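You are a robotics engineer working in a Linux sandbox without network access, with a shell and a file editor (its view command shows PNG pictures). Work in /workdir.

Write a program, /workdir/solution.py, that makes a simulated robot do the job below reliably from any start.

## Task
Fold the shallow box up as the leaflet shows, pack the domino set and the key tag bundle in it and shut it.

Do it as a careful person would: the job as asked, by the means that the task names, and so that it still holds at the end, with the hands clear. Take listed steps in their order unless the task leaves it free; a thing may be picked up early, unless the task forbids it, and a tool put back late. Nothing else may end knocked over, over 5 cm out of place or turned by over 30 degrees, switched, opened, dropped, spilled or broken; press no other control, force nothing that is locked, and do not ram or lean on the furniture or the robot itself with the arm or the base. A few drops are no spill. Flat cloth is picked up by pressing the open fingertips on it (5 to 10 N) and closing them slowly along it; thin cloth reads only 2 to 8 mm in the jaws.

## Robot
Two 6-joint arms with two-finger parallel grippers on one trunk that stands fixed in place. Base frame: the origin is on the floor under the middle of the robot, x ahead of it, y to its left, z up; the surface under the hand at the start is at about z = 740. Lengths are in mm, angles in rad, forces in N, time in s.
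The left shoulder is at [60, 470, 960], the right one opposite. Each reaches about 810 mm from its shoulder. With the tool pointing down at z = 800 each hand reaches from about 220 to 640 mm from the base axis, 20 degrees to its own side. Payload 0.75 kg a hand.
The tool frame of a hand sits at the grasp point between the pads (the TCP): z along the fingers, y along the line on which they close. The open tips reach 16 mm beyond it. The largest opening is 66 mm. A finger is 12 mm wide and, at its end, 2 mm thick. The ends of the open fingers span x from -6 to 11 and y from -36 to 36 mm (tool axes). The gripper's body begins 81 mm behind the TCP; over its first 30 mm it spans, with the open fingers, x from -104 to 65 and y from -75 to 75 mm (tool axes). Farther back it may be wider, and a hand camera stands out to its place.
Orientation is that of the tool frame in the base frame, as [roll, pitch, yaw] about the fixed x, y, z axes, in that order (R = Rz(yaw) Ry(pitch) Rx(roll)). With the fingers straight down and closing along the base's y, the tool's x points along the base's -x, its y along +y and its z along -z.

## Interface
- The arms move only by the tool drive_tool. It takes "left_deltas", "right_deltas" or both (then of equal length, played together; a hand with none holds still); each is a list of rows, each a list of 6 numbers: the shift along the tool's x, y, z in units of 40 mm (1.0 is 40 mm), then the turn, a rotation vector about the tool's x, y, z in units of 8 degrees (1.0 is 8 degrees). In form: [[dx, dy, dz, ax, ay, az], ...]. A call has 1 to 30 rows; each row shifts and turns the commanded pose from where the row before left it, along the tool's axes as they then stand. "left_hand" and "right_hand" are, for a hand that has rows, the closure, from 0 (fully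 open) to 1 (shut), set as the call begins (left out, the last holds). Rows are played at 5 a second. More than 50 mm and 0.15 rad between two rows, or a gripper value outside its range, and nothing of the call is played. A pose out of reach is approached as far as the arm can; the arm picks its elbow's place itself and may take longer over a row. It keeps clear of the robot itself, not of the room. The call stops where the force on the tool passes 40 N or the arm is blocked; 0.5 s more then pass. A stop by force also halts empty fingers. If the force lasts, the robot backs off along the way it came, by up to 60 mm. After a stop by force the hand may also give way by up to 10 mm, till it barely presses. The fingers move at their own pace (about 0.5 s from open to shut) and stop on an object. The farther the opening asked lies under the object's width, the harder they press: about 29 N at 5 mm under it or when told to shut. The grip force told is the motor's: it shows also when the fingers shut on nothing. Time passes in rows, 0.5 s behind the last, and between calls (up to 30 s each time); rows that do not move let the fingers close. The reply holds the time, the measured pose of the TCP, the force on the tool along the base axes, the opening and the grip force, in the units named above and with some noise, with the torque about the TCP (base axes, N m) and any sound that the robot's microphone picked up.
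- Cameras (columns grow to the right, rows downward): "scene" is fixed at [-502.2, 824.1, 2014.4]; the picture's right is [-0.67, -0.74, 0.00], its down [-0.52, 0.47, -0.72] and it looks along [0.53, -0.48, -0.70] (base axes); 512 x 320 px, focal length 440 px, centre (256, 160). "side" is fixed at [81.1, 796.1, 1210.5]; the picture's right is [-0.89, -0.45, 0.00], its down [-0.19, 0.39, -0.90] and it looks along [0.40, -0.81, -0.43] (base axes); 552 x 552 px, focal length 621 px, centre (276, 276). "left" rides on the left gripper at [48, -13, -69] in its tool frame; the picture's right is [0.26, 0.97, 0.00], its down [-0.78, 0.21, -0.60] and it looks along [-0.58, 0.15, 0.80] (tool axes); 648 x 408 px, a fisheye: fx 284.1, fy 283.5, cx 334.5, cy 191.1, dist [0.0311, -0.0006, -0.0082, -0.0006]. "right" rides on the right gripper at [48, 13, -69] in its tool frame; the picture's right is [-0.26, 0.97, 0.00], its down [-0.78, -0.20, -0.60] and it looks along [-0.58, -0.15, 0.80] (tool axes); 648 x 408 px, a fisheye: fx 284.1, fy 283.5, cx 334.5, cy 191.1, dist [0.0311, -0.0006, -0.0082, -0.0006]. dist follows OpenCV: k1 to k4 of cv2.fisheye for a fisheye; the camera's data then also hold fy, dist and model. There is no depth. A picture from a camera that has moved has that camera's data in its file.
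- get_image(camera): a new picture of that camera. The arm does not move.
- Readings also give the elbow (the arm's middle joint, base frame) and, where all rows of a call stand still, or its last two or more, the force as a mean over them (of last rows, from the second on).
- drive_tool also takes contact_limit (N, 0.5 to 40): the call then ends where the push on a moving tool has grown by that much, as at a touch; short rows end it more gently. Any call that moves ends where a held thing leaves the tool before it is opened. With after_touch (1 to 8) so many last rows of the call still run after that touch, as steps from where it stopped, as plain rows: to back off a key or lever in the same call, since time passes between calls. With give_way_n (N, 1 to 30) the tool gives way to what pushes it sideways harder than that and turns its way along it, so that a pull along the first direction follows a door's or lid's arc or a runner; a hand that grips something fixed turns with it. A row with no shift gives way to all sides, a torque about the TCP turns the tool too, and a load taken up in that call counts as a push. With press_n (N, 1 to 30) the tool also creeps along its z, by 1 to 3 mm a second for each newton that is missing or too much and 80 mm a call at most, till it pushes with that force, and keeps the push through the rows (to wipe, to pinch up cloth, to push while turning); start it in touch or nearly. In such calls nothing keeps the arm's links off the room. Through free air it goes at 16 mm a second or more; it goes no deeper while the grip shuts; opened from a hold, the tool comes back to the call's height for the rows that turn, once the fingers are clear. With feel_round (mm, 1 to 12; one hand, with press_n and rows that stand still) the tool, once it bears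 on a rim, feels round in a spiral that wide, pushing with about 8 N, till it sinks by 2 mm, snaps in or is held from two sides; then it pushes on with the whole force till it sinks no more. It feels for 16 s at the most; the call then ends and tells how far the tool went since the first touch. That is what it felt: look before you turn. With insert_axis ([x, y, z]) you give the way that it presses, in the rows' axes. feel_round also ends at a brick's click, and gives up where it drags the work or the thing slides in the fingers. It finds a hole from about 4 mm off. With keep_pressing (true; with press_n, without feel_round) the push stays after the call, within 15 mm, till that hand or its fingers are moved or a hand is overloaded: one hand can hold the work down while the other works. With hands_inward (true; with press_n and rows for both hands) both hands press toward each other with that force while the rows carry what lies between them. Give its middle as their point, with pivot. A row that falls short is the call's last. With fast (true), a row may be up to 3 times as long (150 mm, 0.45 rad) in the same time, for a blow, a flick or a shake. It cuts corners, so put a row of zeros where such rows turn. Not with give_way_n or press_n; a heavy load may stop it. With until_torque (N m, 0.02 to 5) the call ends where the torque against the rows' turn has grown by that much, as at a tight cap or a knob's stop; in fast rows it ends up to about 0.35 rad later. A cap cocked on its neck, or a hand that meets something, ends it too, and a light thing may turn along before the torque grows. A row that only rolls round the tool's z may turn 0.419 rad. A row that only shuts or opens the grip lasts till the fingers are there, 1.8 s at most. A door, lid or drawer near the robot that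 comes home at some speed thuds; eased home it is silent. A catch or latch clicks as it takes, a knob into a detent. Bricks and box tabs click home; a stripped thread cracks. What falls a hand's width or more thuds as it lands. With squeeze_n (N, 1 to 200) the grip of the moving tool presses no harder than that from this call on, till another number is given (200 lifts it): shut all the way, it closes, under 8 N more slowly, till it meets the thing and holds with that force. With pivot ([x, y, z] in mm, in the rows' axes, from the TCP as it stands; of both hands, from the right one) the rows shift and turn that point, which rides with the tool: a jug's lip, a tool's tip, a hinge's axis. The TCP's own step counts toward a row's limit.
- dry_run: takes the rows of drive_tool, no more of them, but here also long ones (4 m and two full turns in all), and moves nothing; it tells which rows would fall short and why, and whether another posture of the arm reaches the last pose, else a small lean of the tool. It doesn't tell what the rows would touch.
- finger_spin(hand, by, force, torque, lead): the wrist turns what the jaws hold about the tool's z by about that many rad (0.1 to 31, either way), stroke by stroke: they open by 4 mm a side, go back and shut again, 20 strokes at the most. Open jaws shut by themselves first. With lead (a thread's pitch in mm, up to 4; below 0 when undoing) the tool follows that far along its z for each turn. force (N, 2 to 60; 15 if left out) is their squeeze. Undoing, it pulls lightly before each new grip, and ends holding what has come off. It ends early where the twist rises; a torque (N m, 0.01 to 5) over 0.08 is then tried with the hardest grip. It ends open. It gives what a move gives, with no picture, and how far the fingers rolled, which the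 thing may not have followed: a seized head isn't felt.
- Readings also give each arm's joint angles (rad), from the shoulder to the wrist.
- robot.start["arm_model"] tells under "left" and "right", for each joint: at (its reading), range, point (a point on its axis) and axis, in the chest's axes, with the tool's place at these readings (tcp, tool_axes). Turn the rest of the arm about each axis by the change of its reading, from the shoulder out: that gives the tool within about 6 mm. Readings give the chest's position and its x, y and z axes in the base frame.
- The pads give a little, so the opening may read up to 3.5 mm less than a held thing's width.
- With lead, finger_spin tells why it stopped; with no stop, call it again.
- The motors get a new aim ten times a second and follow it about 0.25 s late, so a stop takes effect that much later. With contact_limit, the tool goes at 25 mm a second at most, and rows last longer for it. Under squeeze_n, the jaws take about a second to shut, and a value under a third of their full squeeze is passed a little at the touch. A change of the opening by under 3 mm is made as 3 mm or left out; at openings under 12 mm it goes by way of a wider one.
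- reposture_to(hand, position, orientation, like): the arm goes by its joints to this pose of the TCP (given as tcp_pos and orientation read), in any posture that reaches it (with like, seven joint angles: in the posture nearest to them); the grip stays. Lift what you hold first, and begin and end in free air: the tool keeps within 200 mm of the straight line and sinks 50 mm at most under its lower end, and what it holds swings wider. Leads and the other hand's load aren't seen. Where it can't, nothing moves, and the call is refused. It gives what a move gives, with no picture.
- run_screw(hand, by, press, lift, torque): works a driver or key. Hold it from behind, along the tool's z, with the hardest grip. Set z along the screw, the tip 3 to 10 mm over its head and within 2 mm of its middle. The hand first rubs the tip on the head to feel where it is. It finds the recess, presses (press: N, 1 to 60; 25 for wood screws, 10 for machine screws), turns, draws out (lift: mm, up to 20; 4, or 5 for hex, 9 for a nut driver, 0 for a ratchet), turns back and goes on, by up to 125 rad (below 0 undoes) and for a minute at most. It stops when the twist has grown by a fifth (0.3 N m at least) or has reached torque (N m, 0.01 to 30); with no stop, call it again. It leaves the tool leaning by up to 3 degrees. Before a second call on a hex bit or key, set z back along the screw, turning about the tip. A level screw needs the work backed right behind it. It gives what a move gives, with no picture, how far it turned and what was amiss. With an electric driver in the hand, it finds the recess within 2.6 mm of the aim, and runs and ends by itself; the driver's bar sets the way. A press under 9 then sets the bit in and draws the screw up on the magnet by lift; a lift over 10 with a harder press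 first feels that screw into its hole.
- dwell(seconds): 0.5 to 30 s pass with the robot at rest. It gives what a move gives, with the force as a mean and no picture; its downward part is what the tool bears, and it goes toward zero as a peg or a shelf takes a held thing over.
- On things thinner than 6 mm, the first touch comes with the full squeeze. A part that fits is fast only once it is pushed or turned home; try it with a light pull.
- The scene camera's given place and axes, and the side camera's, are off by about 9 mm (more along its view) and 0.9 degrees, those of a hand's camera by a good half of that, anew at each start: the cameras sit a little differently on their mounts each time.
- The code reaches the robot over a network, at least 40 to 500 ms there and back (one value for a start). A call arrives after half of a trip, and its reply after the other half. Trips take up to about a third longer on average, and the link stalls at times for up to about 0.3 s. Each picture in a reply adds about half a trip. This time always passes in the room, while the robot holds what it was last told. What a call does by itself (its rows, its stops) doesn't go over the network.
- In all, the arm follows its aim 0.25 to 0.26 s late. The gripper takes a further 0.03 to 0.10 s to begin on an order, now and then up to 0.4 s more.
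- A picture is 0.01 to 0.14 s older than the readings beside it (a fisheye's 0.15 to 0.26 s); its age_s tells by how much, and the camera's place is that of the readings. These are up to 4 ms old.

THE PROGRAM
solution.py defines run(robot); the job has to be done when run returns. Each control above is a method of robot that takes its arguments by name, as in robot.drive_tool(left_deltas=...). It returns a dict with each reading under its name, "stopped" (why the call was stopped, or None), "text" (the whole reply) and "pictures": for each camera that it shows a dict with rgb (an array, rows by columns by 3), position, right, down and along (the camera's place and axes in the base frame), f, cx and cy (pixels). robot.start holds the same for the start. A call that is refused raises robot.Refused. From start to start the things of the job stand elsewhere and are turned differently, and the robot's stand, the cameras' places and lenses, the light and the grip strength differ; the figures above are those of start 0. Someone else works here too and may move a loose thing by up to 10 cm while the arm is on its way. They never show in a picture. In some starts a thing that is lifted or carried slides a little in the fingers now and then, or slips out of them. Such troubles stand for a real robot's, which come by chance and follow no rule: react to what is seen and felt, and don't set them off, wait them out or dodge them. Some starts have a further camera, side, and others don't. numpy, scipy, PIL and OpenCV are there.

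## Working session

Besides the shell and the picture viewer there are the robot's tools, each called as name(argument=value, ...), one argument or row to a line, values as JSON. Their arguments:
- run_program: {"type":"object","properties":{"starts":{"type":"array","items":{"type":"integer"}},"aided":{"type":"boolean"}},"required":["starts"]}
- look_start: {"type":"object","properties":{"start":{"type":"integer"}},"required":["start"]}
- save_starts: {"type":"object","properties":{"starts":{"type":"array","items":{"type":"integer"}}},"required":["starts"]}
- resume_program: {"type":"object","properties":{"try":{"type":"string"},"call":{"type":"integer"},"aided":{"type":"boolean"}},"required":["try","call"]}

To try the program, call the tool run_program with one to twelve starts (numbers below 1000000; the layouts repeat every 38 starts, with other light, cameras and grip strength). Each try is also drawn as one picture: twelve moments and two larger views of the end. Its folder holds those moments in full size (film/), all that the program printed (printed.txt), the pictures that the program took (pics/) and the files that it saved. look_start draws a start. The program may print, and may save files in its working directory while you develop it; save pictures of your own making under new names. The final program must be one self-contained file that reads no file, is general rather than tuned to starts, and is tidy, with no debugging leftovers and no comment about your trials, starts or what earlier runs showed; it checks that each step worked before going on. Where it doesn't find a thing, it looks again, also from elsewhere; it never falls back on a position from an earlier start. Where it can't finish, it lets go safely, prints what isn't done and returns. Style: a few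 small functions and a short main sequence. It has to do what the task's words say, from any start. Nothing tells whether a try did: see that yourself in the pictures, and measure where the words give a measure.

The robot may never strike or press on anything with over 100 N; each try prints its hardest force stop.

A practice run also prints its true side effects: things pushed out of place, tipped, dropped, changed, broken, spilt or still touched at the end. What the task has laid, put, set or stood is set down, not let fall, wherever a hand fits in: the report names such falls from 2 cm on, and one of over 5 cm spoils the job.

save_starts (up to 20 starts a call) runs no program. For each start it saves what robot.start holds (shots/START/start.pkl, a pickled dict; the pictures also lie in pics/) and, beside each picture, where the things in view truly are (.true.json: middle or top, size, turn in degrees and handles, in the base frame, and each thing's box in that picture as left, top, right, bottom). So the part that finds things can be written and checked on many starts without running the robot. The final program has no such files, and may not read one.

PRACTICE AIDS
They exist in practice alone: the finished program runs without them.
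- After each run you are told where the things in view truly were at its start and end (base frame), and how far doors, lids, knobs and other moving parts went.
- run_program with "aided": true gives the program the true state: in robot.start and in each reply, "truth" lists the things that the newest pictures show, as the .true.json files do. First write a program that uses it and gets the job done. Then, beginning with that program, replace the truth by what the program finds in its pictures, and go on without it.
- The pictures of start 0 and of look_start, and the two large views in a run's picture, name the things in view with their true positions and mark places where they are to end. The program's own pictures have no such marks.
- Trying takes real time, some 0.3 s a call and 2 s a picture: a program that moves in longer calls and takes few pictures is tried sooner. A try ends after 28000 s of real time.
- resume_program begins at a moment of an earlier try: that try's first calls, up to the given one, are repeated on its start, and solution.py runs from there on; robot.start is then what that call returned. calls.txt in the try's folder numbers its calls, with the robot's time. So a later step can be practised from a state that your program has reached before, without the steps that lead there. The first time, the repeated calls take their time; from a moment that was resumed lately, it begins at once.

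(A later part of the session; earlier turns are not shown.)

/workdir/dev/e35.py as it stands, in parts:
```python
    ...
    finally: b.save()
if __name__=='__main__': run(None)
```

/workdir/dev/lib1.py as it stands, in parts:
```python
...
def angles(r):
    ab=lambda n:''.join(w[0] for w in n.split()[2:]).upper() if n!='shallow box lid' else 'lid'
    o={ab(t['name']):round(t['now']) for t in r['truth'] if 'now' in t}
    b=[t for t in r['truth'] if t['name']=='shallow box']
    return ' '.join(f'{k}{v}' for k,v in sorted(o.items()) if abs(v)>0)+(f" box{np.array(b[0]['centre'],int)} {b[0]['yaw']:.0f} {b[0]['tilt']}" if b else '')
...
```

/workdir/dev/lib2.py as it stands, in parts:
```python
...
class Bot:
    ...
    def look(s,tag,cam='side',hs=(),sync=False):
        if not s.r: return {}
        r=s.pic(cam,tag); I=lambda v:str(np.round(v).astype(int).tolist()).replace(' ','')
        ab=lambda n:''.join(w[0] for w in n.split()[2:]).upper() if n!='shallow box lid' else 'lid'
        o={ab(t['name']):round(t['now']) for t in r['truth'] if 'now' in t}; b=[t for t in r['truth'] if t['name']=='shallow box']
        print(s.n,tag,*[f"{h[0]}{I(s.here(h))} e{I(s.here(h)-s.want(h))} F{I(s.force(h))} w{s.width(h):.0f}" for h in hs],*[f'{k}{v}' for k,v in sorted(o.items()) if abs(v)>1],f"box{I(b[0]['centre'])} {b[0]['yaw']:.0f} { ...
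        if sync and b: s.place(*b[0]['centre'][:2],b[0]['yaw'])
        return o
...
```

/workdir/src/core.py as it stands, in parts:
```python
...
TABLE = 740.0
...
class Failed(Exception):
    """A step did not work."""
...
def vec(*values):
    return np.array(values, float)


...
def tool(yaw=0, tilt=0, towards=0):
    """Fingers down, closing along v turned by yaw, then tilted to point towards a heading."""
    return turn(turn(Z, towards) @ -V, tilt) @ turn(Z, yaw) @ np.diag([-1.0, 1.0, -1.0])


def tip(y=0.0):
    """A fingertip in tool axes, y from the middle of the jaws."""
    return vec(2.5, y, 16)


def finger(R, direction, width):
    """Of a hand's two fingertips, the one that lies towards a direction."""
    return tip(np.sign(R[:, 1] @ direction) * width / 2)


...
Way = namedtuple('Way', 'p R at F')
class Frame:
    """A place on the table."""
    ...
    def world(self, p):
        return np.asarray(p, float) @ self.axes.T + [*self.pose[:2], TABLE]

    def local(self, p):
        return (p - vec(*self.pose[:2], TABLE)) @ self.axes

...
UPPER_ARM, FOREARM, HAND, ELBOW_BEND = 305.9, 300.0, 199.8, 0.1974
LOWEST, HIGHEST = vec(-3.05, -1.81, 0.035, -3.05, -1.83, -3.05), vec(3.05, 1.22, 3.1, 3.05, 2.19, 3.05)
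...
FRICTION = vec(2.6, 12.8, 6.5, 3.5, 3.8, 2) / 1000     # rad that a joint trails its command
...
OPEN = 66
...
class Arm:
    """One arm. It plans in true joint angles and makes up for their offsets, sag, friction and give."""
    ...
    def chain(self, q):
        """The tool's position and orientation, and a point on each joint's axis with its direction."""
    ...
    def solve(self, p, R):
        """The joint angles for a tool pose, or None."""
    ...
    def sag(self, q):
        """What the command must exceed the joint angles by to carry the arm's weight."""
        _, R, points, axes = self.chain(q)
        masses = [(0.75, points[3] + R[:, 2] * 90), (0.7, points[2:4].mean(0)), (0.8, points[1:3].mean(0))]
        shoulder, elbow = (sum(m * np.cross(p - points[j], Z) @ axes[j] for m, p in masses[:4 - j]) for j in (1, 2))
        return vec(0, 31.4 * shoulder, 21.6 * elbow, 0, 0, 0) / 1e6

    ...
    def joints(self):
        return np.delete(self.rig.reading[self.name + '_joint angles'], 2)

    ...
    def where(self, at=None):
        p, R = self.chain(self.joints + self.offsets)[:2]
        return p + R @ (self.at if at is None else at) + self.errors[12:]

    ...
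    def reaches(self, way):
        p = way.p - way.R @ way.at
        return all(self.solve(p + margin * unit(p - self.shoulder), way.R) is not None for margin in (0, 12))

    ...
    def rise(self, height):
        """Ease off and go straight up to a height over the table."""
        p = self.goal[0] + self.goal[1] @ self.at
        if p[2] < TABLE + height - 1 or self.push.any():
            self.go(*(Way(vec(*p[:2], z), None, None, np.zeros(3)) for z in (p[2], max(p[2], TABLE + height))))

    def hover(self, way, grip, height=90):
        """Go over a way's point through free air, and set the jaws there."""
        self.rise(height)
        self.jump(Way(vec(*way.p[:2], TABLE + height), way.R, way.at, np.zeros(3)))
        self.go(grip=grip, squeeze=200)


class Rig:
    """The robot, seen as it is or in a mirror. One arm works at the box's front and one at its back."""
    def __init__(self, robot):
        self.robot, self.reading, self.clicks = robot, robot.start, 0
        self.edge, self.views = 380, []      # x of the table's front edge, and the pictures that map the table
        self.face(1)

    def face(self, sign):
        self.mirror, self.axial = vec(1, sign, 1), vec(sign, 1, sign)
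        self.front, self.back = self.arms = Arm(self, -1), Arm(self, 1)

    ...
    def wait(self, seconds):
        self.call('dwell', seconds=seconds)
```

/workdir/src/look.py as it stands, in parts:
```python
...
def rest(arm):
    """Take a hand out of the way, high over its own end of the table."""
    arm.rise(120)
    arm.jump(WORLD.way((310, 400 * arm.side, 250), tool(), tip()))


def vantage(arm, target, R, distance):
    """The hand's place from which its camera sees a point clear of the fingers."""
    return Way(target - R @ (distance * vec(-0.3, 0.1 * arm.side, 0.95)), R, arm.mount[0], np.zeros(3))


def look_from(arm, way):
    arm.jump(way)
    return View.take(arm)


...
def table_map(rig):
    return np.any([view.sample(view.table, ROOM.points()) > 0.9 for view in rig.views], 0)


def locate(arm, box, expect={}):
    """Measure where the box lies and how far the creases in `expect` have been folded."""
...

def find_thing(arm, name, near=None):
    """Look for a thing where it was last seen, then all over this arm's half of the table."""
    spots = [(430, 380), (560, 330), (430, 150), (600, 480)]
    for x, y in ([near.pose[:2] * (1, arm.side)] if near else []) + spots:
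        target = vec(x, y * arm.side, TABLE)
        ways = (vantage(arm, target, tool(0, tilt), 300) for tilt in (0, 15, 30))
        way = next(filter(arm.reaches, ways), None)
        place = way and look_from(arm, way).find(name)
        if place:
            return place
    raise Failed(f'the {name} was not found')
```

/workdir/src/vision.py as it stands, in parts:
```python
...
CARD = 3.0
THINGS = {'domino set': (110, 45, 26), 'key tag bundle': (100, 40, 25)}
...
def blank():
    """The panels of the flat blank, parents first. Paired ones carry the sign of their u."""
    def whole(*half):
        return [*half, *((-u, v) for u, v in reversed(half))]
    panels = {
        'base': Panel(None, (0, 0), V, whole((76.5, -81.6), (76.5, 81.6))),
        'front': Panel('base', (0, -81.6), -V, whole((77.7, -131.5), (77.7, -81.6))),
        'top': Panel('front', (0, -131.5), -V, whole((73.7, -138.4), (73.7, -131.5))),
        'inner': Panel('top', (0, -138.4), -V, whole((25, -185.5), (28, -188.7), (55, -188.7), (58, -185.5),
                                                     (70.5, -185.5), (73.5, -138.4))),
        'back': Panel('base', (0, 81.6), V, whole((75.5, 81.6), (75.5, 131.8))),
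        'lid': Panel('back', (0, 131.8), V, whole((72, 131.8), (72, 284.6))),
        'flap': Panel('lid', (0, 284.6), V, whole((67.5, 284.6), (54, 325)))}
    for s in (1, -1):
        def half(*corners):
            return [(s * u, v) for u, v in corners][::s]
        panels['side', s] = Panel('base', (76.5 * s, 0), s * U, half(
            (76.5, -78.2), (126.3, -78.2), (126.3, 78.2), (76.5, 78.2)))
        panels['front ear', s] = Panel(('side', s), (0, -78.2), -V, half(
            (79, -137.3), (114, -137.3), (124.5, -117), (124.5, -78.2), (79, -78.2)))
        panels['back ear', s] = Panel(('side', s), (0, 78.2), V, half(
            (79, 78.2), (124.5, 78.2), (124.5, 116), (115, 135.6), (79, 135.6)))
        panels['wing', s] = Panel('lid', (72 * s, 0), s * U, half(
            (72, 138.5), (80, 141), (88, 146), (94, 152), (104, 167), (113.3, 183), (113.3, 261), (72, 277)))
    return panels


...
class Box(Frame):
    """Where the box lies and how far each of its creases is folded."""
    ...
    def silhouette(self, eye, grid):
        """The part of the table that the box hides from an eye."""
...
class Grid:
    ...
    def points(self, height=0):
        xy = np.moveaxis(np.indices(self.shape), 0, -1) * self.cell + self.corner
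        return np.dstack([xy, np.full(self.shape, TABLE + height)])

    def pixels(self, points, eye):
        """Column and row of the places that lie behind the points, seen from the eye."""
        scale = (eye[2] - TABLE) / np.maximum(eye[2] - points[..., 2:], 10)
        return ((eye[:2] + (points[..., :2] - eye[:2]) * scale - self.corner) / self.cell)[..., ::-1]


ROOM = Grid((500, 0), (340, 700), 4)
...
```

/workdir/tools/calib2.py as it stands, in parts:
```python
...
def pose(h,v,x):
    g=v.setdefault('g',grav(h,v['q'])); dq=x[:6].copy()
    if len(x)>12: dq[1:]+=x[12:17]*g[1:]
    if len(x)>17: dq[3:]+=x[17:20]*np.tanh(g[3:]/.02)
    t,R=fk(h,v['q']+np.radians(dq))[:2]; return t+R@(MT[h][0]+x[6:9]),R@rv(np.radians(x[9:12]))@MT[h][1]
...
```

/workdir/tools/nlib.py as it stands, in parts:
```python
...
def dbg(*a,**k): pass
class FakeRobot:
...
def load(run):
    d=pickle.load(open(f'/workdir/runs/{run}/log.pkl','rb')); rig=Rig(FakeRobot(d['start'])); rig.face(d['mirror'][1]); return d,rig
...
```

```bash
cd /workdir; cat > src/skills.py <<'EOF'
# ---------------------------------------------------------------- working the card

class Hinge:
    """A crease as a hand works it: a point on it, the way its flap points when flat, and the flap's length."""

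    def __init__(self, u, v, outward, length, z=CARD / 2):
        self.origin, self.outward, self.length, self.axis = vec(u, v, z), outward, length, np.cross(outward, Z)

    def turn(self, angle):
        return turn(self.axis, angle)

    def along(self, angle):
        return self.turn(angle) @ self.outward

    def point(self, r, angle, outside=0.0):
        return self.origin + r * self.along(angle) + outside * self.along(angle - 90)


def corner_towards(R, direction):
    """The end of the shut fingertips' edge that lies towards a direction."""
    return vec(8 if R[:, 0] @ direction > 0 else -5, 0, 16)


def hold_down(arm, box, v, towards):
    """Pin the card to the table with shut fingers, the hand leaning out of the other one's way."""
    if arm.push[2] > -20:
        p = vec(0, v, CARD)
        arm.hover(box.way(p, tool(0, 40, towards), tip()), grip=0)
        arm.go(box.way(p + 8 * Z))
        arm.go(box.way(p), box.way(p, F=-21 * Z), step=4, hold=1)


def prise(arm, box, hinge, yaw):
    """Break a flat crease: one fingertip pins the card behind it, the other takes the flap's edge and tips it up."""
    length, down = hinge.length, -19 * Z
    wide = min(OPEN, length + 16)

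    def way(p, angle, width, F=(0, 0, 0)):
        return box.way(p, hinge.turn(angle) @ tool(yaw), finger(tool(yaw), -hinge.outward, width + 2), F)
    lean, p = -313 / wide, hinge.point(-8, 0, -1.5)
    arm.hover(way(p, lean, wide), grip=wide)
    arm.go(way(p + 9 * Z, lean, wide))
    arm.go(way(p + 2 * Z, lean, wide), way(p + 2 * Z, lean, wide, down), step=4, hold=1)
    for i in range(14):
        if arm.torque @ box.axes @ hinge.axis < -5 * arm.force[2]:      # the weight has passed to the inner fingertip
            break
        lean += 0.45
        arm.go(way(p + max(0, 2 - i / 2) * Z, lean, wide, down))
    p = hinge.point(-2, 0, -1.5)
    arm.go(way(p, lean, length - 1, down), grip=length - 3.5, squeeze=22, hold=4)
    width = arm.width
    p[:2] = box.local(arm.where(way(p, lean, width).at))[:2]
    arm.go(way(p, 44, width, down), grip=length - 9, squeeze=10, swing=2.5)
    held = arm.width > length - 6
    dbg(f'prise {i} {width - length:.1f} {arm.width - length:.1f}')
    arm.go(way(p, 44, wide, 0.6 * down), way(p, 5, wide, 0.6 * down), way(p, 5, wide), way(p + 70 * Z, 5, wide),
           grip=wide, squeeze=200, swing=7)
    return held


def sweep(arm, box, hinge, yaw, end, tilt):
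    """Lift a broken flap by its edge with shut fingers, push it over to an angle and hold it there to set."""
    length, crush = hinge.length, end > 140
    at = corner_towards(tool(yaw), -hinge.outward)

    def way(angle):
        R = hinge.turn(-tilt * np.clip((150 - angle) / 60, 0, 1)) @ tool(yaw)
        torque, depth = (22 + angle) * (1 if crush else 0.5), np.interp(angle, (0, 30, 110, 140), (8, 11, 9, 3))
        if angle < 100 - tilt:
            pull = torque / length * hinge.along(angle + 90) - 3 * np.cos(np.radians(angle)) * hinge.along(angle)
            return box.way(hinge.point(length, angle, 1.5) + depth * hinge.turn(10) @ R[:, 2], R, at, pull)
        pull = torque / (length - depth) * hinge.along(angle + 90) - 12 * crush * np.clip((angle - end) / 22 + 1, 0, 1) * Z
        return box.way(hinge.point(length - depth, angle, 1.5), R, at, pull)
    first = box.local(way(18).p)
    first[2] = max(first[2], 6)
    start = first + 8 * hinge.outward
    arm.hover(way(18)._replace(p=box.world(start)), grip=0)
    arm.go(box.way(start + 12 * Z))
    arm.go(box.way(start), box.way(first), *map(way, np.linspace(24, end, (end - 18) // 6)), step=8, hold=1)
    arm.rig.wait(10)
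    dbg('swept', arm)
    arm.go(*(box.way(hinge.point(length - 6, angle, 1.5), F=(angle - 90) / 20 * hinge.along(angle + 90))
             for angle in np.linspace(end - 10, 95, 5)),
           box.way(hinge.point(length - 6, min(76, end * 0.5), 3)), box.way(hinge.point(length + 45, min(84, end * 0.55), 8)))


def twist_ear(arm, box, s):
    """Pinch a front ear and twist it well past square, keeping its side upright."""
    def way(angle, side=91, height=21):
        lean, twist = turn(V, s * (90 - side)), turn(Z, -s * angle)
        return box.way(vec(76.5 * s, -78.2, 1.5) + lean @ (twist @ (-36 * V) + height * Z), lean @ twist @ tool(90 * s), tip())
    arm.hover(way(-25, 94), grip=58)
    arm.go(way(-25, 94))
    arm.go(grip=0, hold=2)
    dbg('ear', arm)
    arm.go(*map(way, np.linspace(-25, 152, 24)), swing=8, hold=1)
    arm.rig.wait(8)
    dbg('twisted', arm)
    arm.go(*map(way, np.linspace(152, 90, 9)), swing=8)
    arm.go(way(90), way(90), way(90, height=80), grip=22)


FRONT = Hinge(0, -81.6, -V, 49.9)


def on_inner_wall(r, wall, top, inner):
    """A point on the inner wall's outer face; its angle and that of the wall's top count from the front wall."""
    return FRONT.point(49.9, wall) + 6.9 * FRONT.along(wall + top) + FRONT.point(r, wall + inner, 1.5) - FRONT.origin


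def lift_front(arm, box, width):
    """Raise the front wall by the inner wall's edge, the jaws opening on the way."""
    def way(wall, width=0):
        inner = min(15 + 0.67 * wall, 42)
        tilt, depth = np.interp(wall + inner, (15, 88, 132), (-30, -25, 0)), np.interp(wall, (0, 30, 90), (6, 12, 16))
        R = FRONT.turn(tilt) @ tool()
        at_edge = on_inner_wall(47.1, wall, inner / 2, inner) + depth * FRONT.along(tilt - 63) + 2 * FRONT.along(tilt)
        on_face = on_inner_wall(47.1 - depth, wall, inner / 2, inner) + 2 * FRONT.along(wall + inner - 90)
        pull = (0.5 + wall / 60) * FRONT.along(wall + 90) - 2 * np.cos(np.radians(wall)) * FRONT.along(wall)
        blend = np.clip((wall + inner - tilt - 117) / 10, 0, 1)
        return box.way(at_edge + blend * (on_face - at_edge), R, finger(R, V, width), pull)
    start = box.local(way(0).p) - 8 * V
    arm.hover(way(0)._replace(p=box.world(start)), grip=0)
    arm.go(box.way(start + 10 * Z))
    arm.go(box.way(start), way(0), step=5)
    arm.go(*map(way, range(3, 61, 3)))
    arm.go(*(way(wall, width) for wall in range(63, 91, 3)), grip=width)


def roll_top(arm, box):
    """Roll the wall's top over the ears, pressing close to its crease so that this is the one that gives."""
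    lift_front(arm, box, 20)
    dbg('wall up', arm)
    inner, outer = (finger(tool(), side, 20) for side in (V, -V))
    arm.go(*(box.way(on_inner_wall(32, 90, 16, angle), FRONT.turn(1.25 * (45 - angle)) @ tool(), inner,
                     4 * FRONT.along(angle + 180)) for angle in (50, 55, 60, 65)), hold=1)
    for top, angle, tilt, F in ((20, 65, -33, (0, 5, -11)), (45, 90, -22, (0, 4, -11)), (70, 115, -10, (0, 2, -9)),
                                (92, 132, 0, (0, 1, -7))):
        arm.go(box.way(on_inner_wall(11, 90, top, angle), FRONT.turn(tilt) @ tool(), outer, F), step=3, swing=4, hold=1)
    arm.rig.wait(8)
    dbg('rolled', arm)
    arm.go(box.way(on_inner_wall(11, 90, 60, 95)), box.way((0, -85, 110)), step=12)


def tuck_inner_wall(arm, box):
    """Stand the front wall up with one finger, fold the inner wall down with the other and pinch them together."""
    def way(p, tilt, width, F=(0, 0, 0)):
        return box.way(p, FRONT.turn(tilt) @ tool(), finger(tool(), -V, width), F)
    start = FRONT.point(40, 40, 5)
    arm.hover(way(start - 55 * V, -40, OPEN), grip=OPEN)
    arm.go(way(start, -40, OPEN))
    arm.go(*(way(FRONT.point(40, wall, 1.5), -40, OPEN, max(0, wall - 50) / 10 * FRONT.along(wall + 90))
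             for wall in range(45, 91, 9)), hold=1)
    for width, tilt, z, down in ((55, -40, 41, 0), (45, -32, 41, 0), (42, -14, 37, 2), (38, 0, 32, 2), (33, 0, 20, 4),
                                 (33, 0, 5, 3)):
        arm.go(way((0, -83.1, z), tilt, width, (0, 1, -down)), grip=width, swing=4, step=5, hold=1)
    dbg('deep', arm)
    arm.go(way((0, -78.5, 5), 0, 0), grip=0, step=6, hold=3)
    dbg('pinched', arm)
    for squeeze in (14, 5):
        arm.go(way((0, -78.5, 5), 0, 0, -3 * Z), grip=0, squeeze=squeeze, hold=6)
    arm.go(way((0, -78.5, 6), 0, 0), grip=40, squeeze=200, hold=1)
    arm.rise(100)


def press_top(arm, box):
    """Press the front wall's top until the tabs are home in their slots."""
    p = vec(0, -76.5, 53)
    arm.hover(box.way(p, tool(90), tip()), grip=0)
    arm.go(box.way(p + 8 * Z), box.way(p), step=8)
    for force in (6, 13, 20):
        arm.go(box.way(p - force / 8 * Z, F=-force * Z), hold=2)
    dbg('pressed', arm)
    arm.rise(100)


def clamp_front(arm, box):
    """Hold the box by its front wall."""
    if arm.push[2] > -9 or arm.push[2] < -11:
        p = vec(0, -78, 26)
        arm.hover(box.way(p, tool(), tip()), grip=36)
        arm.go(box.way(p))
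        arm.go(grip=0, hold=3)
        arm.go(box.way(p, F=-10 * Z))


def unclamp(arm, box):
    arm.go(box.way((0, -78, 28)), grip=30, hold=2)
    arm.rise(90)


def push_ear(arm, box, s):
    """Push a back ear round by its top edge, well past square."""
    hinge, R, at = vec(76.5 * s, 78.2, 49), tool(90, 18, -55), vec(2.5, 0, 2)

    def way(angle, force=0):
        along, ahead = turn(Z, s * angle) @ V, turn(Z, s * (angle + 90)) @ V
        return box.way(hinge + 36 * along - 10 * ahead, R, at, force * ahead)
    arm.hover(way(-66), grip=0, height=110)
    arm.go(way(-66))
    arm.go(*(way(angle, np.clip((angle + 50) / 25, 0, 2)) for angle in range(-56, 165, 10)), way(166, 3), hold=1)
    arm.rig.wait(9)
    dbg('pushed', arm)
    arm.go(*(way(angle, (angle - 90) / 35) for angle in range(150, 80, -15)), way(85))
    arm.rise(120)


# ---------------------------------------------------------------- the lid

BACK = Hinge(0, 81.6, V, 202)      # the back wall and the lid, taken as one flap
LID = Hinge(0, 81.6, V, 152.8, z=51.7)      # the lid on the upright back wall, shut at 180 degrees


def break_back(arm, box):
    """Lift the lid by its flap far enough for it to stay off the table."""
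    def way(angle, lead=0, r=18):
        flap = angle + 66 + lead
        return box.way(BACK.point(203, angle) + r * BACK.along(flap), BACK.turn(flap - 90) @ tool(), tip())
    arm.hover(way(0, r=90), grip=36)
    arm.go(way(0))
    arm.go(grip=0, hold=2)
    arm.go(*(way(angle, angle / 8) for angle in range(4, 49, 4)))
    arm.rig.wait(6)
    dbg('lifted', arm)
    arm.go(*(way(angle, angle / 8) for angle in (40, 33, 27, 20, 14)))
    arm.go(way(14, 2), way(14, 2), way(14, 2, 70), grip=30)


def swing_lid(rig, box):
    """Raise the back wall and swing the lid most of the way over, while the front hand keeps the box from sliding."""
    R = BACK.turn(-42) @ tool(90)
    at = corner_towards(R, -V)

    def rising(angle):
        depth, blend = np.interp(angle, (7, 50, 70), (20, 22, 35)), np.clip((angle - 60) / 10, 0, 1)
        at_edge, on_face = BACK.point(202, angle) + depth * BACK.along(-116), BACK.point(202 - depth, angle, 1.5)
        pull = 0.7 * BACK.along(angle + 90) - np.cos(np.radians(angle)) * BACK.along(angle)
        return box.way(at_edge + blend * (on_face - at_edge), R, at, pull)

    def falling(angle):
        r = 117 - 1.3 * max(0, angle - 25)
        return box.way(LID.point(r, 90 + angle, 1.5), R, at, 82 / r * LID.along(200 + 0.6 * angle))
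    start = box.local(rising(12).p) + 35 * V
    rig.back.go(box.way(box.local(rig.back.where()) + vec(0, 40, 10)), box.way(start + vec(0, 15, 60), R, at),
                box.way(start), grip=0, swing=8)
    rig.back.go(*map(rising, range(12, 61, 3)))
    dbg('60', rig.back)
    unclamp(rig.front, box)
    rig.front.go(box.way((0, -135, 80), tool(0, 48, 90)))
    rig.front.go(box.way((0, -110, 30)), box.way((0, -86, 30)), grip=0)
    rig.back.go(*map(rising, range(63, 91, 3)))
    rig.back.go(*map(falling, range(5, 66, 5)))
    dbg('65', rig.back, rig.front)
    rig.front.go(box.way((0, -145, 40)), box.way((0, -150, 110)))


def tuck_flap(rig, box):
    """Cup the lid's front corner between the jaws, bend the flap in behind the front wall and lower the lid."""
    front, back, width = rig.front, rig.back, 58
    upper, lower = (finger(tool(), side, width) for side in (V, -V))

    def cup(gap, flap, outside=0, inward=0):
        p = LID.point(152.8, 180 - gap) + 24 * LID.along(180 - gap + flap) + (1.5 + outside) * LID.along(90 - gap + flap)
        tilt = np.degrees(np.arcsin((LID.point(0, 180 - gap, 1.5) - p) @ LID.along(90 - gap) / width)) - gap
        return box.way(p + inward * V, LID.turn(tilt) @ tool(), lower, -0.4 * Z)
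    first = cup(20, 64, outside=8)
    front.go(first._replace(p=first.p + 35 * Z, F=np.zeros(3)), first, grip=width)
    dbg('cup', front, back)
    back.go(box.way(box.local(back.where()) + vec(0, 10, 20)), *map(box.way, ((0, 105, 70), (0, 100, 32), (0, 85, 32))))
    back.go(box.way((0, 84, 32), F=-1.8 * V))
    inward = 5
    front.go(cup(20, 75, inward=1), cup(19, 92, inward=3), cup(18, 106, inward=inward), step=3, hold=1)
    for _ in range(6):
        short = box.local(back.where())[1] - 83.1 + box.local(cup(18, 106).p)[1] - box.local(front.where())[1]
        dbg(f'push {short:.1f}', front, back)
        if short < 1.2:
            break
        inward += 1.5 * short
        front.go(cup(18, 106, inward=inward), step=3, hold=1)
    front.go(cup(14, 106, inward=inward), cup(11, 105, inward=inward), step=3, hold=1)
    dbg('in', front, back)
    back.go(box.way((0, 84, 32), F=-0.5 * V))
    front.go(box.way(LID.point(124, 170, 1.5), None, upper, -0.5 * Z), step=4)
    dbg('free', front, back)
    for force in (1, 2, 3, 4, 5.5, 7, 9):
        front.go(box.way(LID.point(124, 180, 1.5), F=-force * Z), step=4, hold=1)
        dbg(f'press {force}', front)
        if box.local(front.where())[2] < 52.5:
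            break
    rig.wait(8)
    back.go(box.way((0, 95, 35)), box.way((0, 200, 150)))
    front.go(box.way(LID.point(124, 180, 8)), box.way((0, -60, 120)))
EOF
cat > src/main.py <<'EOF'
# ---------------------------------------------------------------- moving things

def stations(rig):
    """Where the box is to lie while its front is folded, and afterwards: its base on the table, all in reach."""
    beyond = max(0, rig.edge - 310)
    return vec(400 + beyond, -73 - 1.1 * beyond, 0), vec(400 + beyond, -35 + 0.3 * beyond, 0)


def drag(rig, box, goal):
    """Slide the blank by two fingertips pressed on it."""
    arm, end = rig.front, Frame(*goal)
    choices = [(vec(0, v, CARD), tool(90, tilt, 90)) for tilt in (30, 40) for v in (-40, -70, -100)]
    p, R = next((c for c in choices if arm.reaches(box.way(c[0] + 90 * Z, c[1], tip()))), choices[-1])
    arm.hover(box.way(p, R, tip()), grip=OPEN)
    arm.go(box.way(p + 8 * Z))
    arm.go(box.way(p), box.way(p, F=-10 * Z), step=4)
    arm.go(end.way(p, R, F=-10 * Z), step=10, swing=2, hold=1)
    for _ in range(3):
        lag = (end.world(p) - arm.where()) * (1, 1, 0)
        if np.linalg.norm(lag) > 3:
            arm.go(Way(arm.goal[0] + arm.goal[1] @ arm.at + 0.8 * lag, None, None, arm.push), step=8, hold=1)
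    dbg('dragged', arm)
    arm.go(Way(arm.where() * (1, 1, 0) + (TABLE + CARD) * Z, None, None, np.zeros(3)))
    arm.rise(90)
    box.pose = goal.copy()


def arm_for(rig, place):
    return rig.arms[int(place.pose[1] > 0)]


def grasp_tool(arm, place):
    """The hand's orientation for taking a thing across its width, tilted only if it is out of reach."""
    heading = np.degrees(np.arctan2(*(place.world(0 * Z) - arm.shoulder)[1::-1])) - place.pose[2]
    for tilt in range(0, 41, 4):
        R = tool(0, tilt, heading)
        if all(arm.reaches(place.way(z * Z, R, tip())) for z in (12, 90)):
            return R
    raise Failed('a thing lies out of reach')


def pick_up(rig, name, place):
    """Take a thing from the table. Gives the arm and its orientation in the thing's frame."""
    arm, width = arm_for(rig, place), THINGS[name][1]
    R = grasp_tool(arm, place)
    arm.hover(place.way(12 * Z, R, tip()), grip=OPEN)
    arm.go(place.way(30 * Z))
    arm.go(place.way(12 * Z), step=9, hold=1)
    arm.go(grip=0, hold=3)
    dbg('grasp', arm)
    arm.rise(100)
    if abs(arm.width - width) > 5:
        raise Failed(f'the {name} is not in the hand')
    return arm, R


def put_down(arm, place, R, floor=0):
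    p = (floor + 11) * Z
    arm.go(place.way(100 * Z, R), place.way(p + 26 * Z), swing=8)
    arm.go(place.way(p), step=6, hold=1)
    dbg('down', arm)
    arm.go(grip=arm.width + 7, hold=2)
    arm.rise(100)


# ---------------------------------------------------------------- the steps

def free_table(rig, box):
    """The part of the table that neither the box nor the hands will pass over."""
    first, second = stations(rig)
    seen = np.uint8(table_map(rig)) & cv2.morphologyEx(np.uint8(table_map(rig)), cv2.MORPH_OPEN, np.ones((9, 9)))
    free, (x, y, _) = cv2.fillConvexPoly(seen, cv2.convexHull(cv2.findNonZero(seen)), 1), ROOM.points().T
    busy = np.uint8((abs(x - first[0]) < 150) & (y > first[1] - 235) & (y < second[1] + 360)).T
    for f in np.linspace(0, 1, 10):
        busy |= Box(*box.pose + f * (first - box.pose)).silhouette(vec(0, 0, 1e7), ROOM)
    return free & ~cv2.dilate(busy, np.ones((9, 9)))


def clear_table(rig, box):
    """Move the things to be packed out of the way, and into easy reach."""
    free = free_table(rig, box)
    for name, (length, width, _) in THINGS.items():
        place = rig.things[name] = find_thing(rig, name)
        arm = arm_for(rig, place)
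        outline = place.world([(u * length / 2, v * width / 2, 0) for u in (-1, 0, 1) for v in (-1, 1)])
        column, row = np.int32(ROOM.pixels(outline, vec(0, 0, 1e7))).T
        dbg(f'{name} {place.pose} {free[row, column]}')
        if not free[row, column].all() or grasp_tool(arm, place)[2, 2] > -0.999:
            spots = ROOM.points()[cv2.erode(free, np.ones((39, 21))) > 0]
            spot = Frame(*spots[np.linalg.norm(spots - vec(440, 430 * arm.side, TABLE), axis=1).argmin(), :2])
            arm, R = pick_up(rig, name, place)
            put_down(arm, spot, R)
            rig.things[name] = spot
        rest(arm)


def place_blank(rig, box):
    goal = stations(rig)[0]
    for _ in range(4):
        locate(rig.front, box)
        if np.all(abs(box.pose - goal) < (6, 12, 4)):
            return
        drag(rig, box, goal)
    raise Failed('the blank does not slide into place')


def break_front_creases(rig, box):
    for name, hinge, yaw in ((('side', 1), Hinge(76.5, -58, U, 49.8), 90), (('side', -1), Hinge(-76.5, -58, -U, 49.8), 90),
                             ('inner', Hinge(0, -138.4, -V, 47.1), 0)):
        prise(rig.front, box, hinge, yaw)
        locate(rig.front, box, {name: 17})


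def raise_sides(rig, box):
    hold_down(rig.back, box, 64, -90)
    for s in (1, -1):
        sweep(rig.front, box, Hinge(76.5 * s, -58, s * U, 49.8), 0, 163, 4 - 4 * s)
        locate(rig.front, box, {('side', s): 96, ('front ear', s): -45, ('back ear', s): -45})


def fold_front_ears(rig, box):
    hold_down(rig.back, box, 64, -90)
    for s in (1, -1):
        twist_ear(rig.front, box, s)
        locate(rig.front, box, {('side', s): 90, ('front ear', s): 87})


def fold_front(rig, box):
    hold_down(rig.back, box, 64, -90)
    roll_top(rig.front, box)
    locate(rig.front, box, {'front': 52, 'top': 54, 'inner': 22})
    tuck_inner_wall(rig.front, box)
    dbg('tucked')
    press_top(rig.front, box)
    box.angles.update(top=90, inner=90)
    locate(rig.front, box, {'front': 90})


def shift_box(rig, box):
    rest(rig.back)
    clamp_front(rig.front, box)
    box.pose = stations(rig)[1]
    rig.front.go(box.way((0, -78, 26), tool(), F=-2 * Z), step=8, hold=1)
    unclamp(rig.front, box)
    rest(rig.front)
    locate(rig.back, box)


def break_lid_creases(rig, box):
    for name, hinge, yaw in ((('wing', 1), Hinge(72, 222, U, 41.3), -90), (('wing', -1), Hinge(-72, 222, -U, 41.3), -90),
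                             ('flap', Hinge(0, 284.6, V, 40.4), 0)):
        prise(rig.back, box, hinge, yaw)
        locate(rig.back, box, {name: 17})


def raise_wings_and_flap(rig, box):
    hold_down(rig.front, box, 160, 90)
    for s in (1, -1):
        sweep(rig.back, box, Hinge(72 * s, 245, s * U, 41.3), 90, 163, 4 - 4 * s)
        locate(rig.back, box, {('wing', s): 103})
    sweep(rig.back, box, Hinge(0, 284.6, V, 40.4), 90, 108, 20)
    locate(rig.back, box, {'flap': 66})


def fold_back_ears(rig, box):
    clamp_front(rig.front, box)
    for s in (1, -1):
        push_ear(rig.back, box, s)
    locate(rig.back, box, {('back ear', 1): 103, ('back ear', -1): 103})
    unclamp(rig.front, box)


def pack_things(rig, box):
    for arm in rig.arms:
        rest(arm)
    for name, (_, width, _) in THINGS.items():
        place = find_thing(rig, name)
        arm, R = pick_up(rig, name, place)
        v = 54 - width / 2 if arm is rig.back else width / 2 - 46.5
        put_down(arm, Frame(*box.world(v * V)[:2], box.pose[2]), R, CARD)
        rest(arm)


def shut_lid(rig, box):
    locate(rig.back, box)
    clamp_front(rig.front, box)
    break_back(rig.back, box)
    swing_lid(rig, box)
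    tuck_flap(rig, box)
    for arm in rig.arms:
        rest(arm)
    rig.wait(10)
    dbg('end')


STEPS = (clear_table, place_blank, break_front_creases, raise_sides, fold_front_ears, fold_front, shift_box,
         break_lid_creases, raise_wings_and_flap, fold_back_ears, pack_things, shut_lid)
EOF
python - <<'EOF'
s=open('/workdir/src/look.py').read()
i=s.index('def find_thing')
s=s[:i]+'''def find_thing(rig, name):
    """Look for a thing where it was last seen, then all over the table, and then again from close by."""
    last = rig.things.get(name)
    spots = [(x, y * side) for x, y in ((430, 380), (560, 330), (600, 480), (430, 150)) for side in (-1, 1)]
    place = None
    for x, y in ([last.pose[:2]] if last else []) + spots:
        place = look_at_thing(rig.arms[int(y > 0)], name, vec(x, y, TABLE), 300)
        place = place and look_at_thing(rig.arms[int(place.pose[1] > 0)], name, place.world(0 * Z), 230)
        if place:
            return place
        rest(rig.arms[int(y > 0)])
    raise Failed(f'the {name} was not found')


def look_at_thing(arm, name, target, distance):
    arm.rise(110)
    way = next(filter(arm.reaches, (vantage(arm, target, tool(0, tilt), distance) for tilt in (0, 15, 30))), None)
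    return way and look_from(arm, way).find(name)


'''
open('/workdir/src/look.py','w').write(s)
s=open('/workdir/src/core.py').read()
s=s.replace("""        self.face(1)

""","""        self.things = {}                     # where the things to be packed were last seen
        self.face(1)

""")
open('/workdir/src/core.py','w').write(s)
EOF
cat > tools/offline.py <<'EOF'
# kinematic dry run of the steps: reach, joint limits, plate, hands, sink of jumps
exec(open('/workdir/tools/nlib.py').read())
from scipy.spatial import cKDTree
_n=np.linspace(0,1,7); _G=np.array([(a,b,c) for a in _n for b in _n for c in _n if (a in(0,1))+(b in(0,1))+(c in(0,1))>=1])
def _box(*r): r=np.array(r,float); return r[:,0]+_G*(r[:,1]-r[:,0])
def hull(arm,w):
    f=_G[:,2:]; fin=_box((-6,11),(0,2),(16,16))*f+(1-f)*_box((-22,23),(0,33),(-64,-64)); fin=np.r_[fin,_box((-20,20),(0,33),(-83,-64))[::3]]+[0,w/2,0]
    return dict(fin=np.r_[fin,fin*[1,-1,1]],rail=np.r_[_box((-20,16),(-75,0),(-100,-81)),_box((-20,16),(0,75),(-100,-81))],d405=_box((-107,-30),(-21,21),(-123,-95)),fish=_box((25,63),vec(-10,10)-13*arm.side,(-90,-62)),motor=_box((-25,30),(-28,28),(-215,-100)))
def body(arm,q):
    t,R,o,_=arm.chain(q); P={k:t+v@R.T for k,v in hull(arm,arm.w).items()}
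    P['arm']=np.concatenate([np.linspace(o[2],o[3],25)+d*25 for d in np.r_[np.eye(3),-np.eye(3)]]); return P
WORST={}; TAG=['']; LOW=[]
def note(k,d,lim,x=''):
    import inspect
    if d<lim:
        fn=[f.function for f in inspect.stack() if f.filename=='prog' and f.function not in('go','jump','command','<listcomp>','rise','hover','look_from')][0]
        k=(TAG[0],fn,k)
        if d<WORST.get(k,(1e9,))[0]: WORST[k]=(round(float(d),2 if abs(d)<1 else 0),x)
def check(arm,q,jump=False):
    o=[a for a in arm.rig.arms if a is not arm][0]; P=body(arm,q); Q=body(o,o.q); h=arm.name[0]; arm.q=q
    note(h+' reach',606-np.linalg.norm(np.subtract(*arm.chain(q)[2][[3,0]])),8); note(h+' joint',min((q-LOWEST).min(),(HIGHEST-q).min()),.12,q.round(1))
    if not jump: note(h+' wrist',abs(q[4]),.2)
    for k,X in P.items():
        note(h+' plate',np.maximum(X[:,0]-182,X[:,2]-834).min(),10,k); note(h+' leaflet',(arm.rig.edge+360+.4*(X[:,2]-740)-X[:,0]).min(),0,k)
        if k!='fin': note(h+' table',X[:,2].min()-743,8,k)
        elif jump: note(h+' sink',X[:,2].min()-740,70)
    if np.linalg.norm(P['rail'][0]-Q['rail'][0])<450:
        for k,X in P.items():
            T=cKDTree(X)
            for k2,Y in Q.items(): note('hands',T.query(Y,distance_upper_bound=30)[0].min(),15,k+'-'+k2)
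_cmd,_jump,_go=Arm.command,Arm.jump,Arm.go
def command(s,point,R,push):
    r=_cmd(s,point,R,push); s.k=getattr(s,'k',0)+1; q=s.solve(point-R@s.at,R)
    if s.k%2: check(s,q)
    s.q=q; return r
def jump(s,way):
    q0=s.q; _jump(s,way); q1=s.aim
    for f in np.linspace(0,1,9): check(s,q0+f*(q1-q0),True)
def go(s,*w,grip=None,**k):
    if grip is not None: s.w=max(grip,0)
    CALLS[0]+=1; _go(s,*w,grip=grip,**k)
CALLS=[0]
Arm.command,Arm.jump,Arm.go=command,jump,go; Arm.play=lambda s,*a:None
Arm.joints=property(lambda s:s.q if hasattr(s,'q') else np.delete(s.rig.reading[s.name+'_joint angles'],2)); Arm.width=property(lambda s:s.w or 43); Arm.torque=property(lambda s:np.zeros(3)); Arm.force=property(lambda s:-Z)
Rig.call=lambda s,*a,**k:None
class View:
    take=staticmethod(lambda arm:View())
    fit=lambda *a,**k:True; scan=search=lambda *a,**k:None
    def find(s,name,*a): return THERE[name]
start=pickle.load(open('/workdir/shots/0/start.pkl','rb'))
def trial(edge,pose,things,steps=None,off=(0,0,0)):
    global THERE
    WORST.clear(); rig=Rig(FakeRobot(start)); rig.edge=edge; THERE={n:Frame(*p) for n,p in zip(THINGS,things)}; rig.things=dict(THERE)
    for a in rig.arms: a.q=a.joints; a.w=0
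    TAG[0]='x'; [rest(a) for a in rig.arms]; WORST.clear(); box=Box(*pose)
    for st in steps or STEPS[1:]:
        TAG[0]=st.__name__
        try: st(rig,box)
        except Failed as e: print('FAILED',st.__name__,e)
        if st is place_blank or st is shift_box: box.pose=box.pose+off
    print('edge',edge,off,'calls',CALLS[0]); CALLS[0]=0
    for k,v in WORST.items(): print('  ',*k,*v)
if __name__=='__main__':
    for edge in (305,355): trial(edge,(450,0,10),((440,-440,0),(440,430,0)))
EOF
python tools/offline.py
```

```text
edge 305 (0, 0, 0) calls 208
   raise_sides sweep r joint 0.08 [ 0.6  1.1  0.7 -0.   1.3  0.6]
   raise_sides sweep r plate 4.0 fish
   fold_front_ears twist_ear hands 15.0 d405-rail
   raise_wings_and_flap hold_down r joint 0.08 [0.9 1.1 0.9 0.7 0.7 0.5]
   raise_wings_and_flap sweep l plate 9.0 rail
FAILED raise_sides the right hand cannot reach [ 579. -180.  830.]
FAILED raise_wings_and_flap the right hand cannot reach [445. 138. 830.]
FAILED pack_things the left hand cannot reach [445.  12. 840.]
edge 355 (0, 0, 0) calls 176
   break_front_creases prise r joint 0.11 [ 0.5  1.1  0.7  0.   1.4 -1.1]
   fold_front_ears twist_ear hands 15.0 d405-rail
```

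```bash
cd /workdir; python - <<'EOF'
s=open('src/main.py').read()
a=s.index('def stations'); b=s.index('def drag')
s=s[:a]+'''def stations(rig):
    """Where the box is to lie for its front, for its lid and for packing, so that all is in reach.

    The flaps on the near side lie either well on the table or well over its edge, where no finger catches on it."""
    x = rig.edge + 96 if rig.edge > 294 else max(410, rig.edge + 150)
    return vec(x, min(-73, 527 - 1.5 * x), 0), vec(x, -73, 0), vec(x, 0.65 * x - 295, 0)


'''+s[b:]
s=s.replace("first, second = stations(rig)","first, _, last = stations(rig)").replace("second[1] + 360","last[1] + 360")
s=s.replace(", 163, 4 - 4 * s)",", 163, 0)")
s=s.replace("hold_down(rig.back, box, 64, -90)","hold_down(rig.back, box, 0, 64, -90)").replace("hold_down(rig.front, box, 160, 90)","hold_down(rig.front, box, -15, 155, 80)")
a=s.index('def shift_box'); b=s.index('def break_lid')
s=s[:a]+'''def slide_box(rig, box, goal):
    clamp_front(rig.front, box)
    box.pose = goal
    rig.front.go(box.way((0, -78, 26), tool(), F=-2 * Z), step=8, hold=1)
    rig.front.go(box.way((0, -78, 26), F=-10 * Z))


def shift_box(rig, box):
    rig.back.rise(90)
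    if abs(box.pose[1] - stations(rig)[1][1]) > 20:
        rest(rig.back)
        slide_box(rig, box, stations(rig)[1])
        unclamp(rig.front, box)
    rest(rig.front)
    locate(rig.back, box)


'''+s[b:]
s=s.replace("""def fold_back_ears(rig, box):
    clamp_front(rig.front, box)
""","""def fold_back_ears(rig, box):
    slide_box(rig, box, stations(rig)[2])
    locate(rig.back, box)
""")
open('src/main.py','w').write(s)
s=open('src/skills.py').read()
s=s.replace("def hold_down(arm, box, v, towards):","def hold_down(arm, box, u, v, towards):").replace("p = vec(0, v, CARD)\n        arm.hover","p = vec(u, v, CARD)\n        arm.hover")
open('src/skills.py','w').write(s)
s=open('tools/offline.py').read()
s=s.replace("    if s.k%2: check(s,q)\n","    if s.k%2: check(s,q)\n    qc=s.aim+s.sag(q)+s.slack*FRICTION; note(s.name[0]+' cmdjoint',min((qc-LOWEST).min(),(HIGHEST-qc).min()),.05,qc.round(1)); note(s.name[0]+' cmdreach',qc[2]-ELBOW_BEND,.2)\n")
s=s.replace("note(h+' joint',min((q-LOWEST).min(),(HIGHEST-q).min()),.12,q.round(1))","note(h+' joint',min((q-LOWEST).min(),(HIGHEST-q).min()),.07,q.round(1))")
s=s.replace("for edge in (305,355): trial(edge,(450,0,10),((440,-440,0),(440,430,0)))","for edge,off in ((296,(-5,0,0)),(310,(5,10,3)),(258,(5,-10,-3)),(355,(0,0,0)),(362,(5,10,3))): trial(edge,(450,0,10),((440,-440,0),(440,430,0)),off=off)")
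s=s.replace("if st is place_blank or st is shift_box:","if st is place_blank:")
open('tools/offline.py','w').write(s)
EOF
python tools/offline.py
```

```text
edge 296 (-5, 0, 0) calls 203
   raise_sides sweep r plate 3.0 fish
   fold_front_ears twist_ear hands 15.0 d405-rail
FAILED raise_sides the right hand cannot reach [ 548. -123.  830.]
edge 310 (5, 10, 3) calls 193
   fold_front_ears twist_ear hands 15.0 d405-rail
edge 258 (5, -10, -3) calls 212
   fold_front_ears twist_ear hands 15.0 d405-rail
FAILED break_lid_creases the left hand cannot reach [515. 149. 830.]
FAILED pack_things the right hand cannot reach [451. -26. 860.]
edge 355 (0, 0, 0) calls 181
   raise_sides hold_down l cmdjoint 0.04 [0.8 1.2 0.9 0.6 0.8 0.4]
   raise_sides sweep r reach 6.0 
   raise_sides sweep r joint 0.04 [0.5 1.2 0.6 0.  1.4 0.5]
   fold_front_ears twist_ear hands 15.0 d405-rail
   pack_things put_down r joint 0.06 [0.8 1.2 0.6 0.  1.4 0.8]
   pack_things put_down r reach 5.0 
   shut_lid clamp_front r reach 5.0 
FAILED raise_sides the right hand cannot reach [ 600. -201.  830.]
FAILED break_lid_creases the left hand cannot reach [522. 149. 830.]
FAILED pack_things the right hand cannot reach [458. -21. 840.]
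edge 362 (5, 10, 3) calls 167
   break_front_creases prise r joint 0.06 [ 0.5  1.2  0.6  0.   1.4 -1.2]
   break_front_creases prise r cmdjoint 0.04 [ 0.5  1.2  0.6  0.   1.4 -1.2]
   raise_sides hold_down l joint 0.06 [0.8 1.2 0.8 0.7 0.7 0.4]
   raise_sides hold_down l cmdjoint 0.03 [0.8 1.2 0.8 0.6 0.7 0.4]
   fold_front_ears twist_ear hands 15.0 d405-rail
   shift_box shift_box l joint 0.06 [0.8 1.2 0.8 0.7 0.7 0.4]
   raise_wings_and_flap sweep l reach 5.0 
   raise_wings_and_flap sweep l joint 0.04 [ 0.5  1.2  0.6 -0.   1.4  2.1]
```

```bash
cd /workdir; sed -i 's/s \* U, 41.3), 90, 163, 0)/s * U, 41.3), 0, 163, 0)/; s/hold_down(rig.back, box, 0, 64, -90)/hold_down(rig.back, box, -20, 64, -80)/' src/main.py
cat > tools/span.py <<'EOF'
exec(open('/workdir/tools/offline.py').read().split("if __name__")[0])
def check(arm,q,jump=False):
    arm.q=q
    if not jump and (606-np.linalg.norm(np.subtract(*arm.chain(q)[2][[3,0]]))<5 or min((q-LOWEST).min(),(HIGHEST-q).min())<.035): raise Failed('margin')
def note(k,d,lim,x=''):
    if 'cmdjoint' in k and d<.015: raise Failed('cmd')
def locate(*a,**k): pass
def span(name,fn,x,ys):
    ok=[]
    for y in ys:
        rig=Rig(FakeRobot(start)); rig.edge=x-96
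        for a in rig.arms: a.q=a.joints; a.w=0
        try: [rest(a) for a in rig.arms]; fn(rig,Box(x,y,0)); ok.append(y)
        except Failed: pass
    return f'{name} {ok[0]}..{ok[-1]}' if ok else name+' none'
ops={'priseF':break_front_creases,'holdL':lambda r,b:hold_down(r.back,b,-20,64,-80),'side':lambda r,b:sweep(r.front,b,Hinge(76.5,-58,U,49.8),0,163,0),'ear':lambda r,b:twist_ear(r.front,b,1),
 'priseL':break_lid_creases,'holdR':lambda r,b:hold_down(r.front,b,-15,155,80),'wing':lambda r,b:sweep(r.back,b,Hinge(72,245,U,41.3),0,163,0),'bear':lambda r,b:push_ear(r.back,b,1),'clamp':lambda r,b:clamp_front(r.front,b),
 'packR':lambda r,b:(r.front.hover(b.way((0,-24,0),tool(),tip()),0),put_down(r.front,Frame(*b.world(-24*V)[:2]),tool(),3)),'packL':lambda r,b:(r.back.hover(b.way((0,34,0),tool(),tip()),0),put_down(r.back,Frame(*b.world(34*V)[:2]),tool(),3))}
for x in (400,420,445,460): print(x,*[span(n,f,x,range(-220,60,10)) for n,f in ops.items()],sep=' | ')
EOF
python tools/span.py
```

```text
400 | priseF -220..-40 | holdL -220..50 | side -220..-70 | ear -220..20 | priseL -130..50 | holdR -220..0 | wing -140..50 | bear -90..50 | clamp -220..50 | packR -220..30 | packL -40..50
420 | priseF -220..-70 | holdL -210..50 | side -220..-100 | ear -220..0 | priseL -100..50 | holdR -220..-10 | wing -110..50 | bear -70..50 | clamp -220..50 | packR -220..20 | packL -30..50
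445 | priseF -220..-110 | holdL -190..50 | side -220..-140 | ear -220..-20 | priseL -70..50 | holdR -220..-30 | wing -70..50 | bear -40..50 | clamp -220..50 | packR -220..0 | packL -10..50
460 | priseF -220..-130 | holdL -180..50 | side -220..-170 | ear -220..-40 | priseL -40..50 | holdR -220..-40 | wing -40..50 | bear -20..50 | clamp -220..40 | packR -220..-20 | packL 10..50
```

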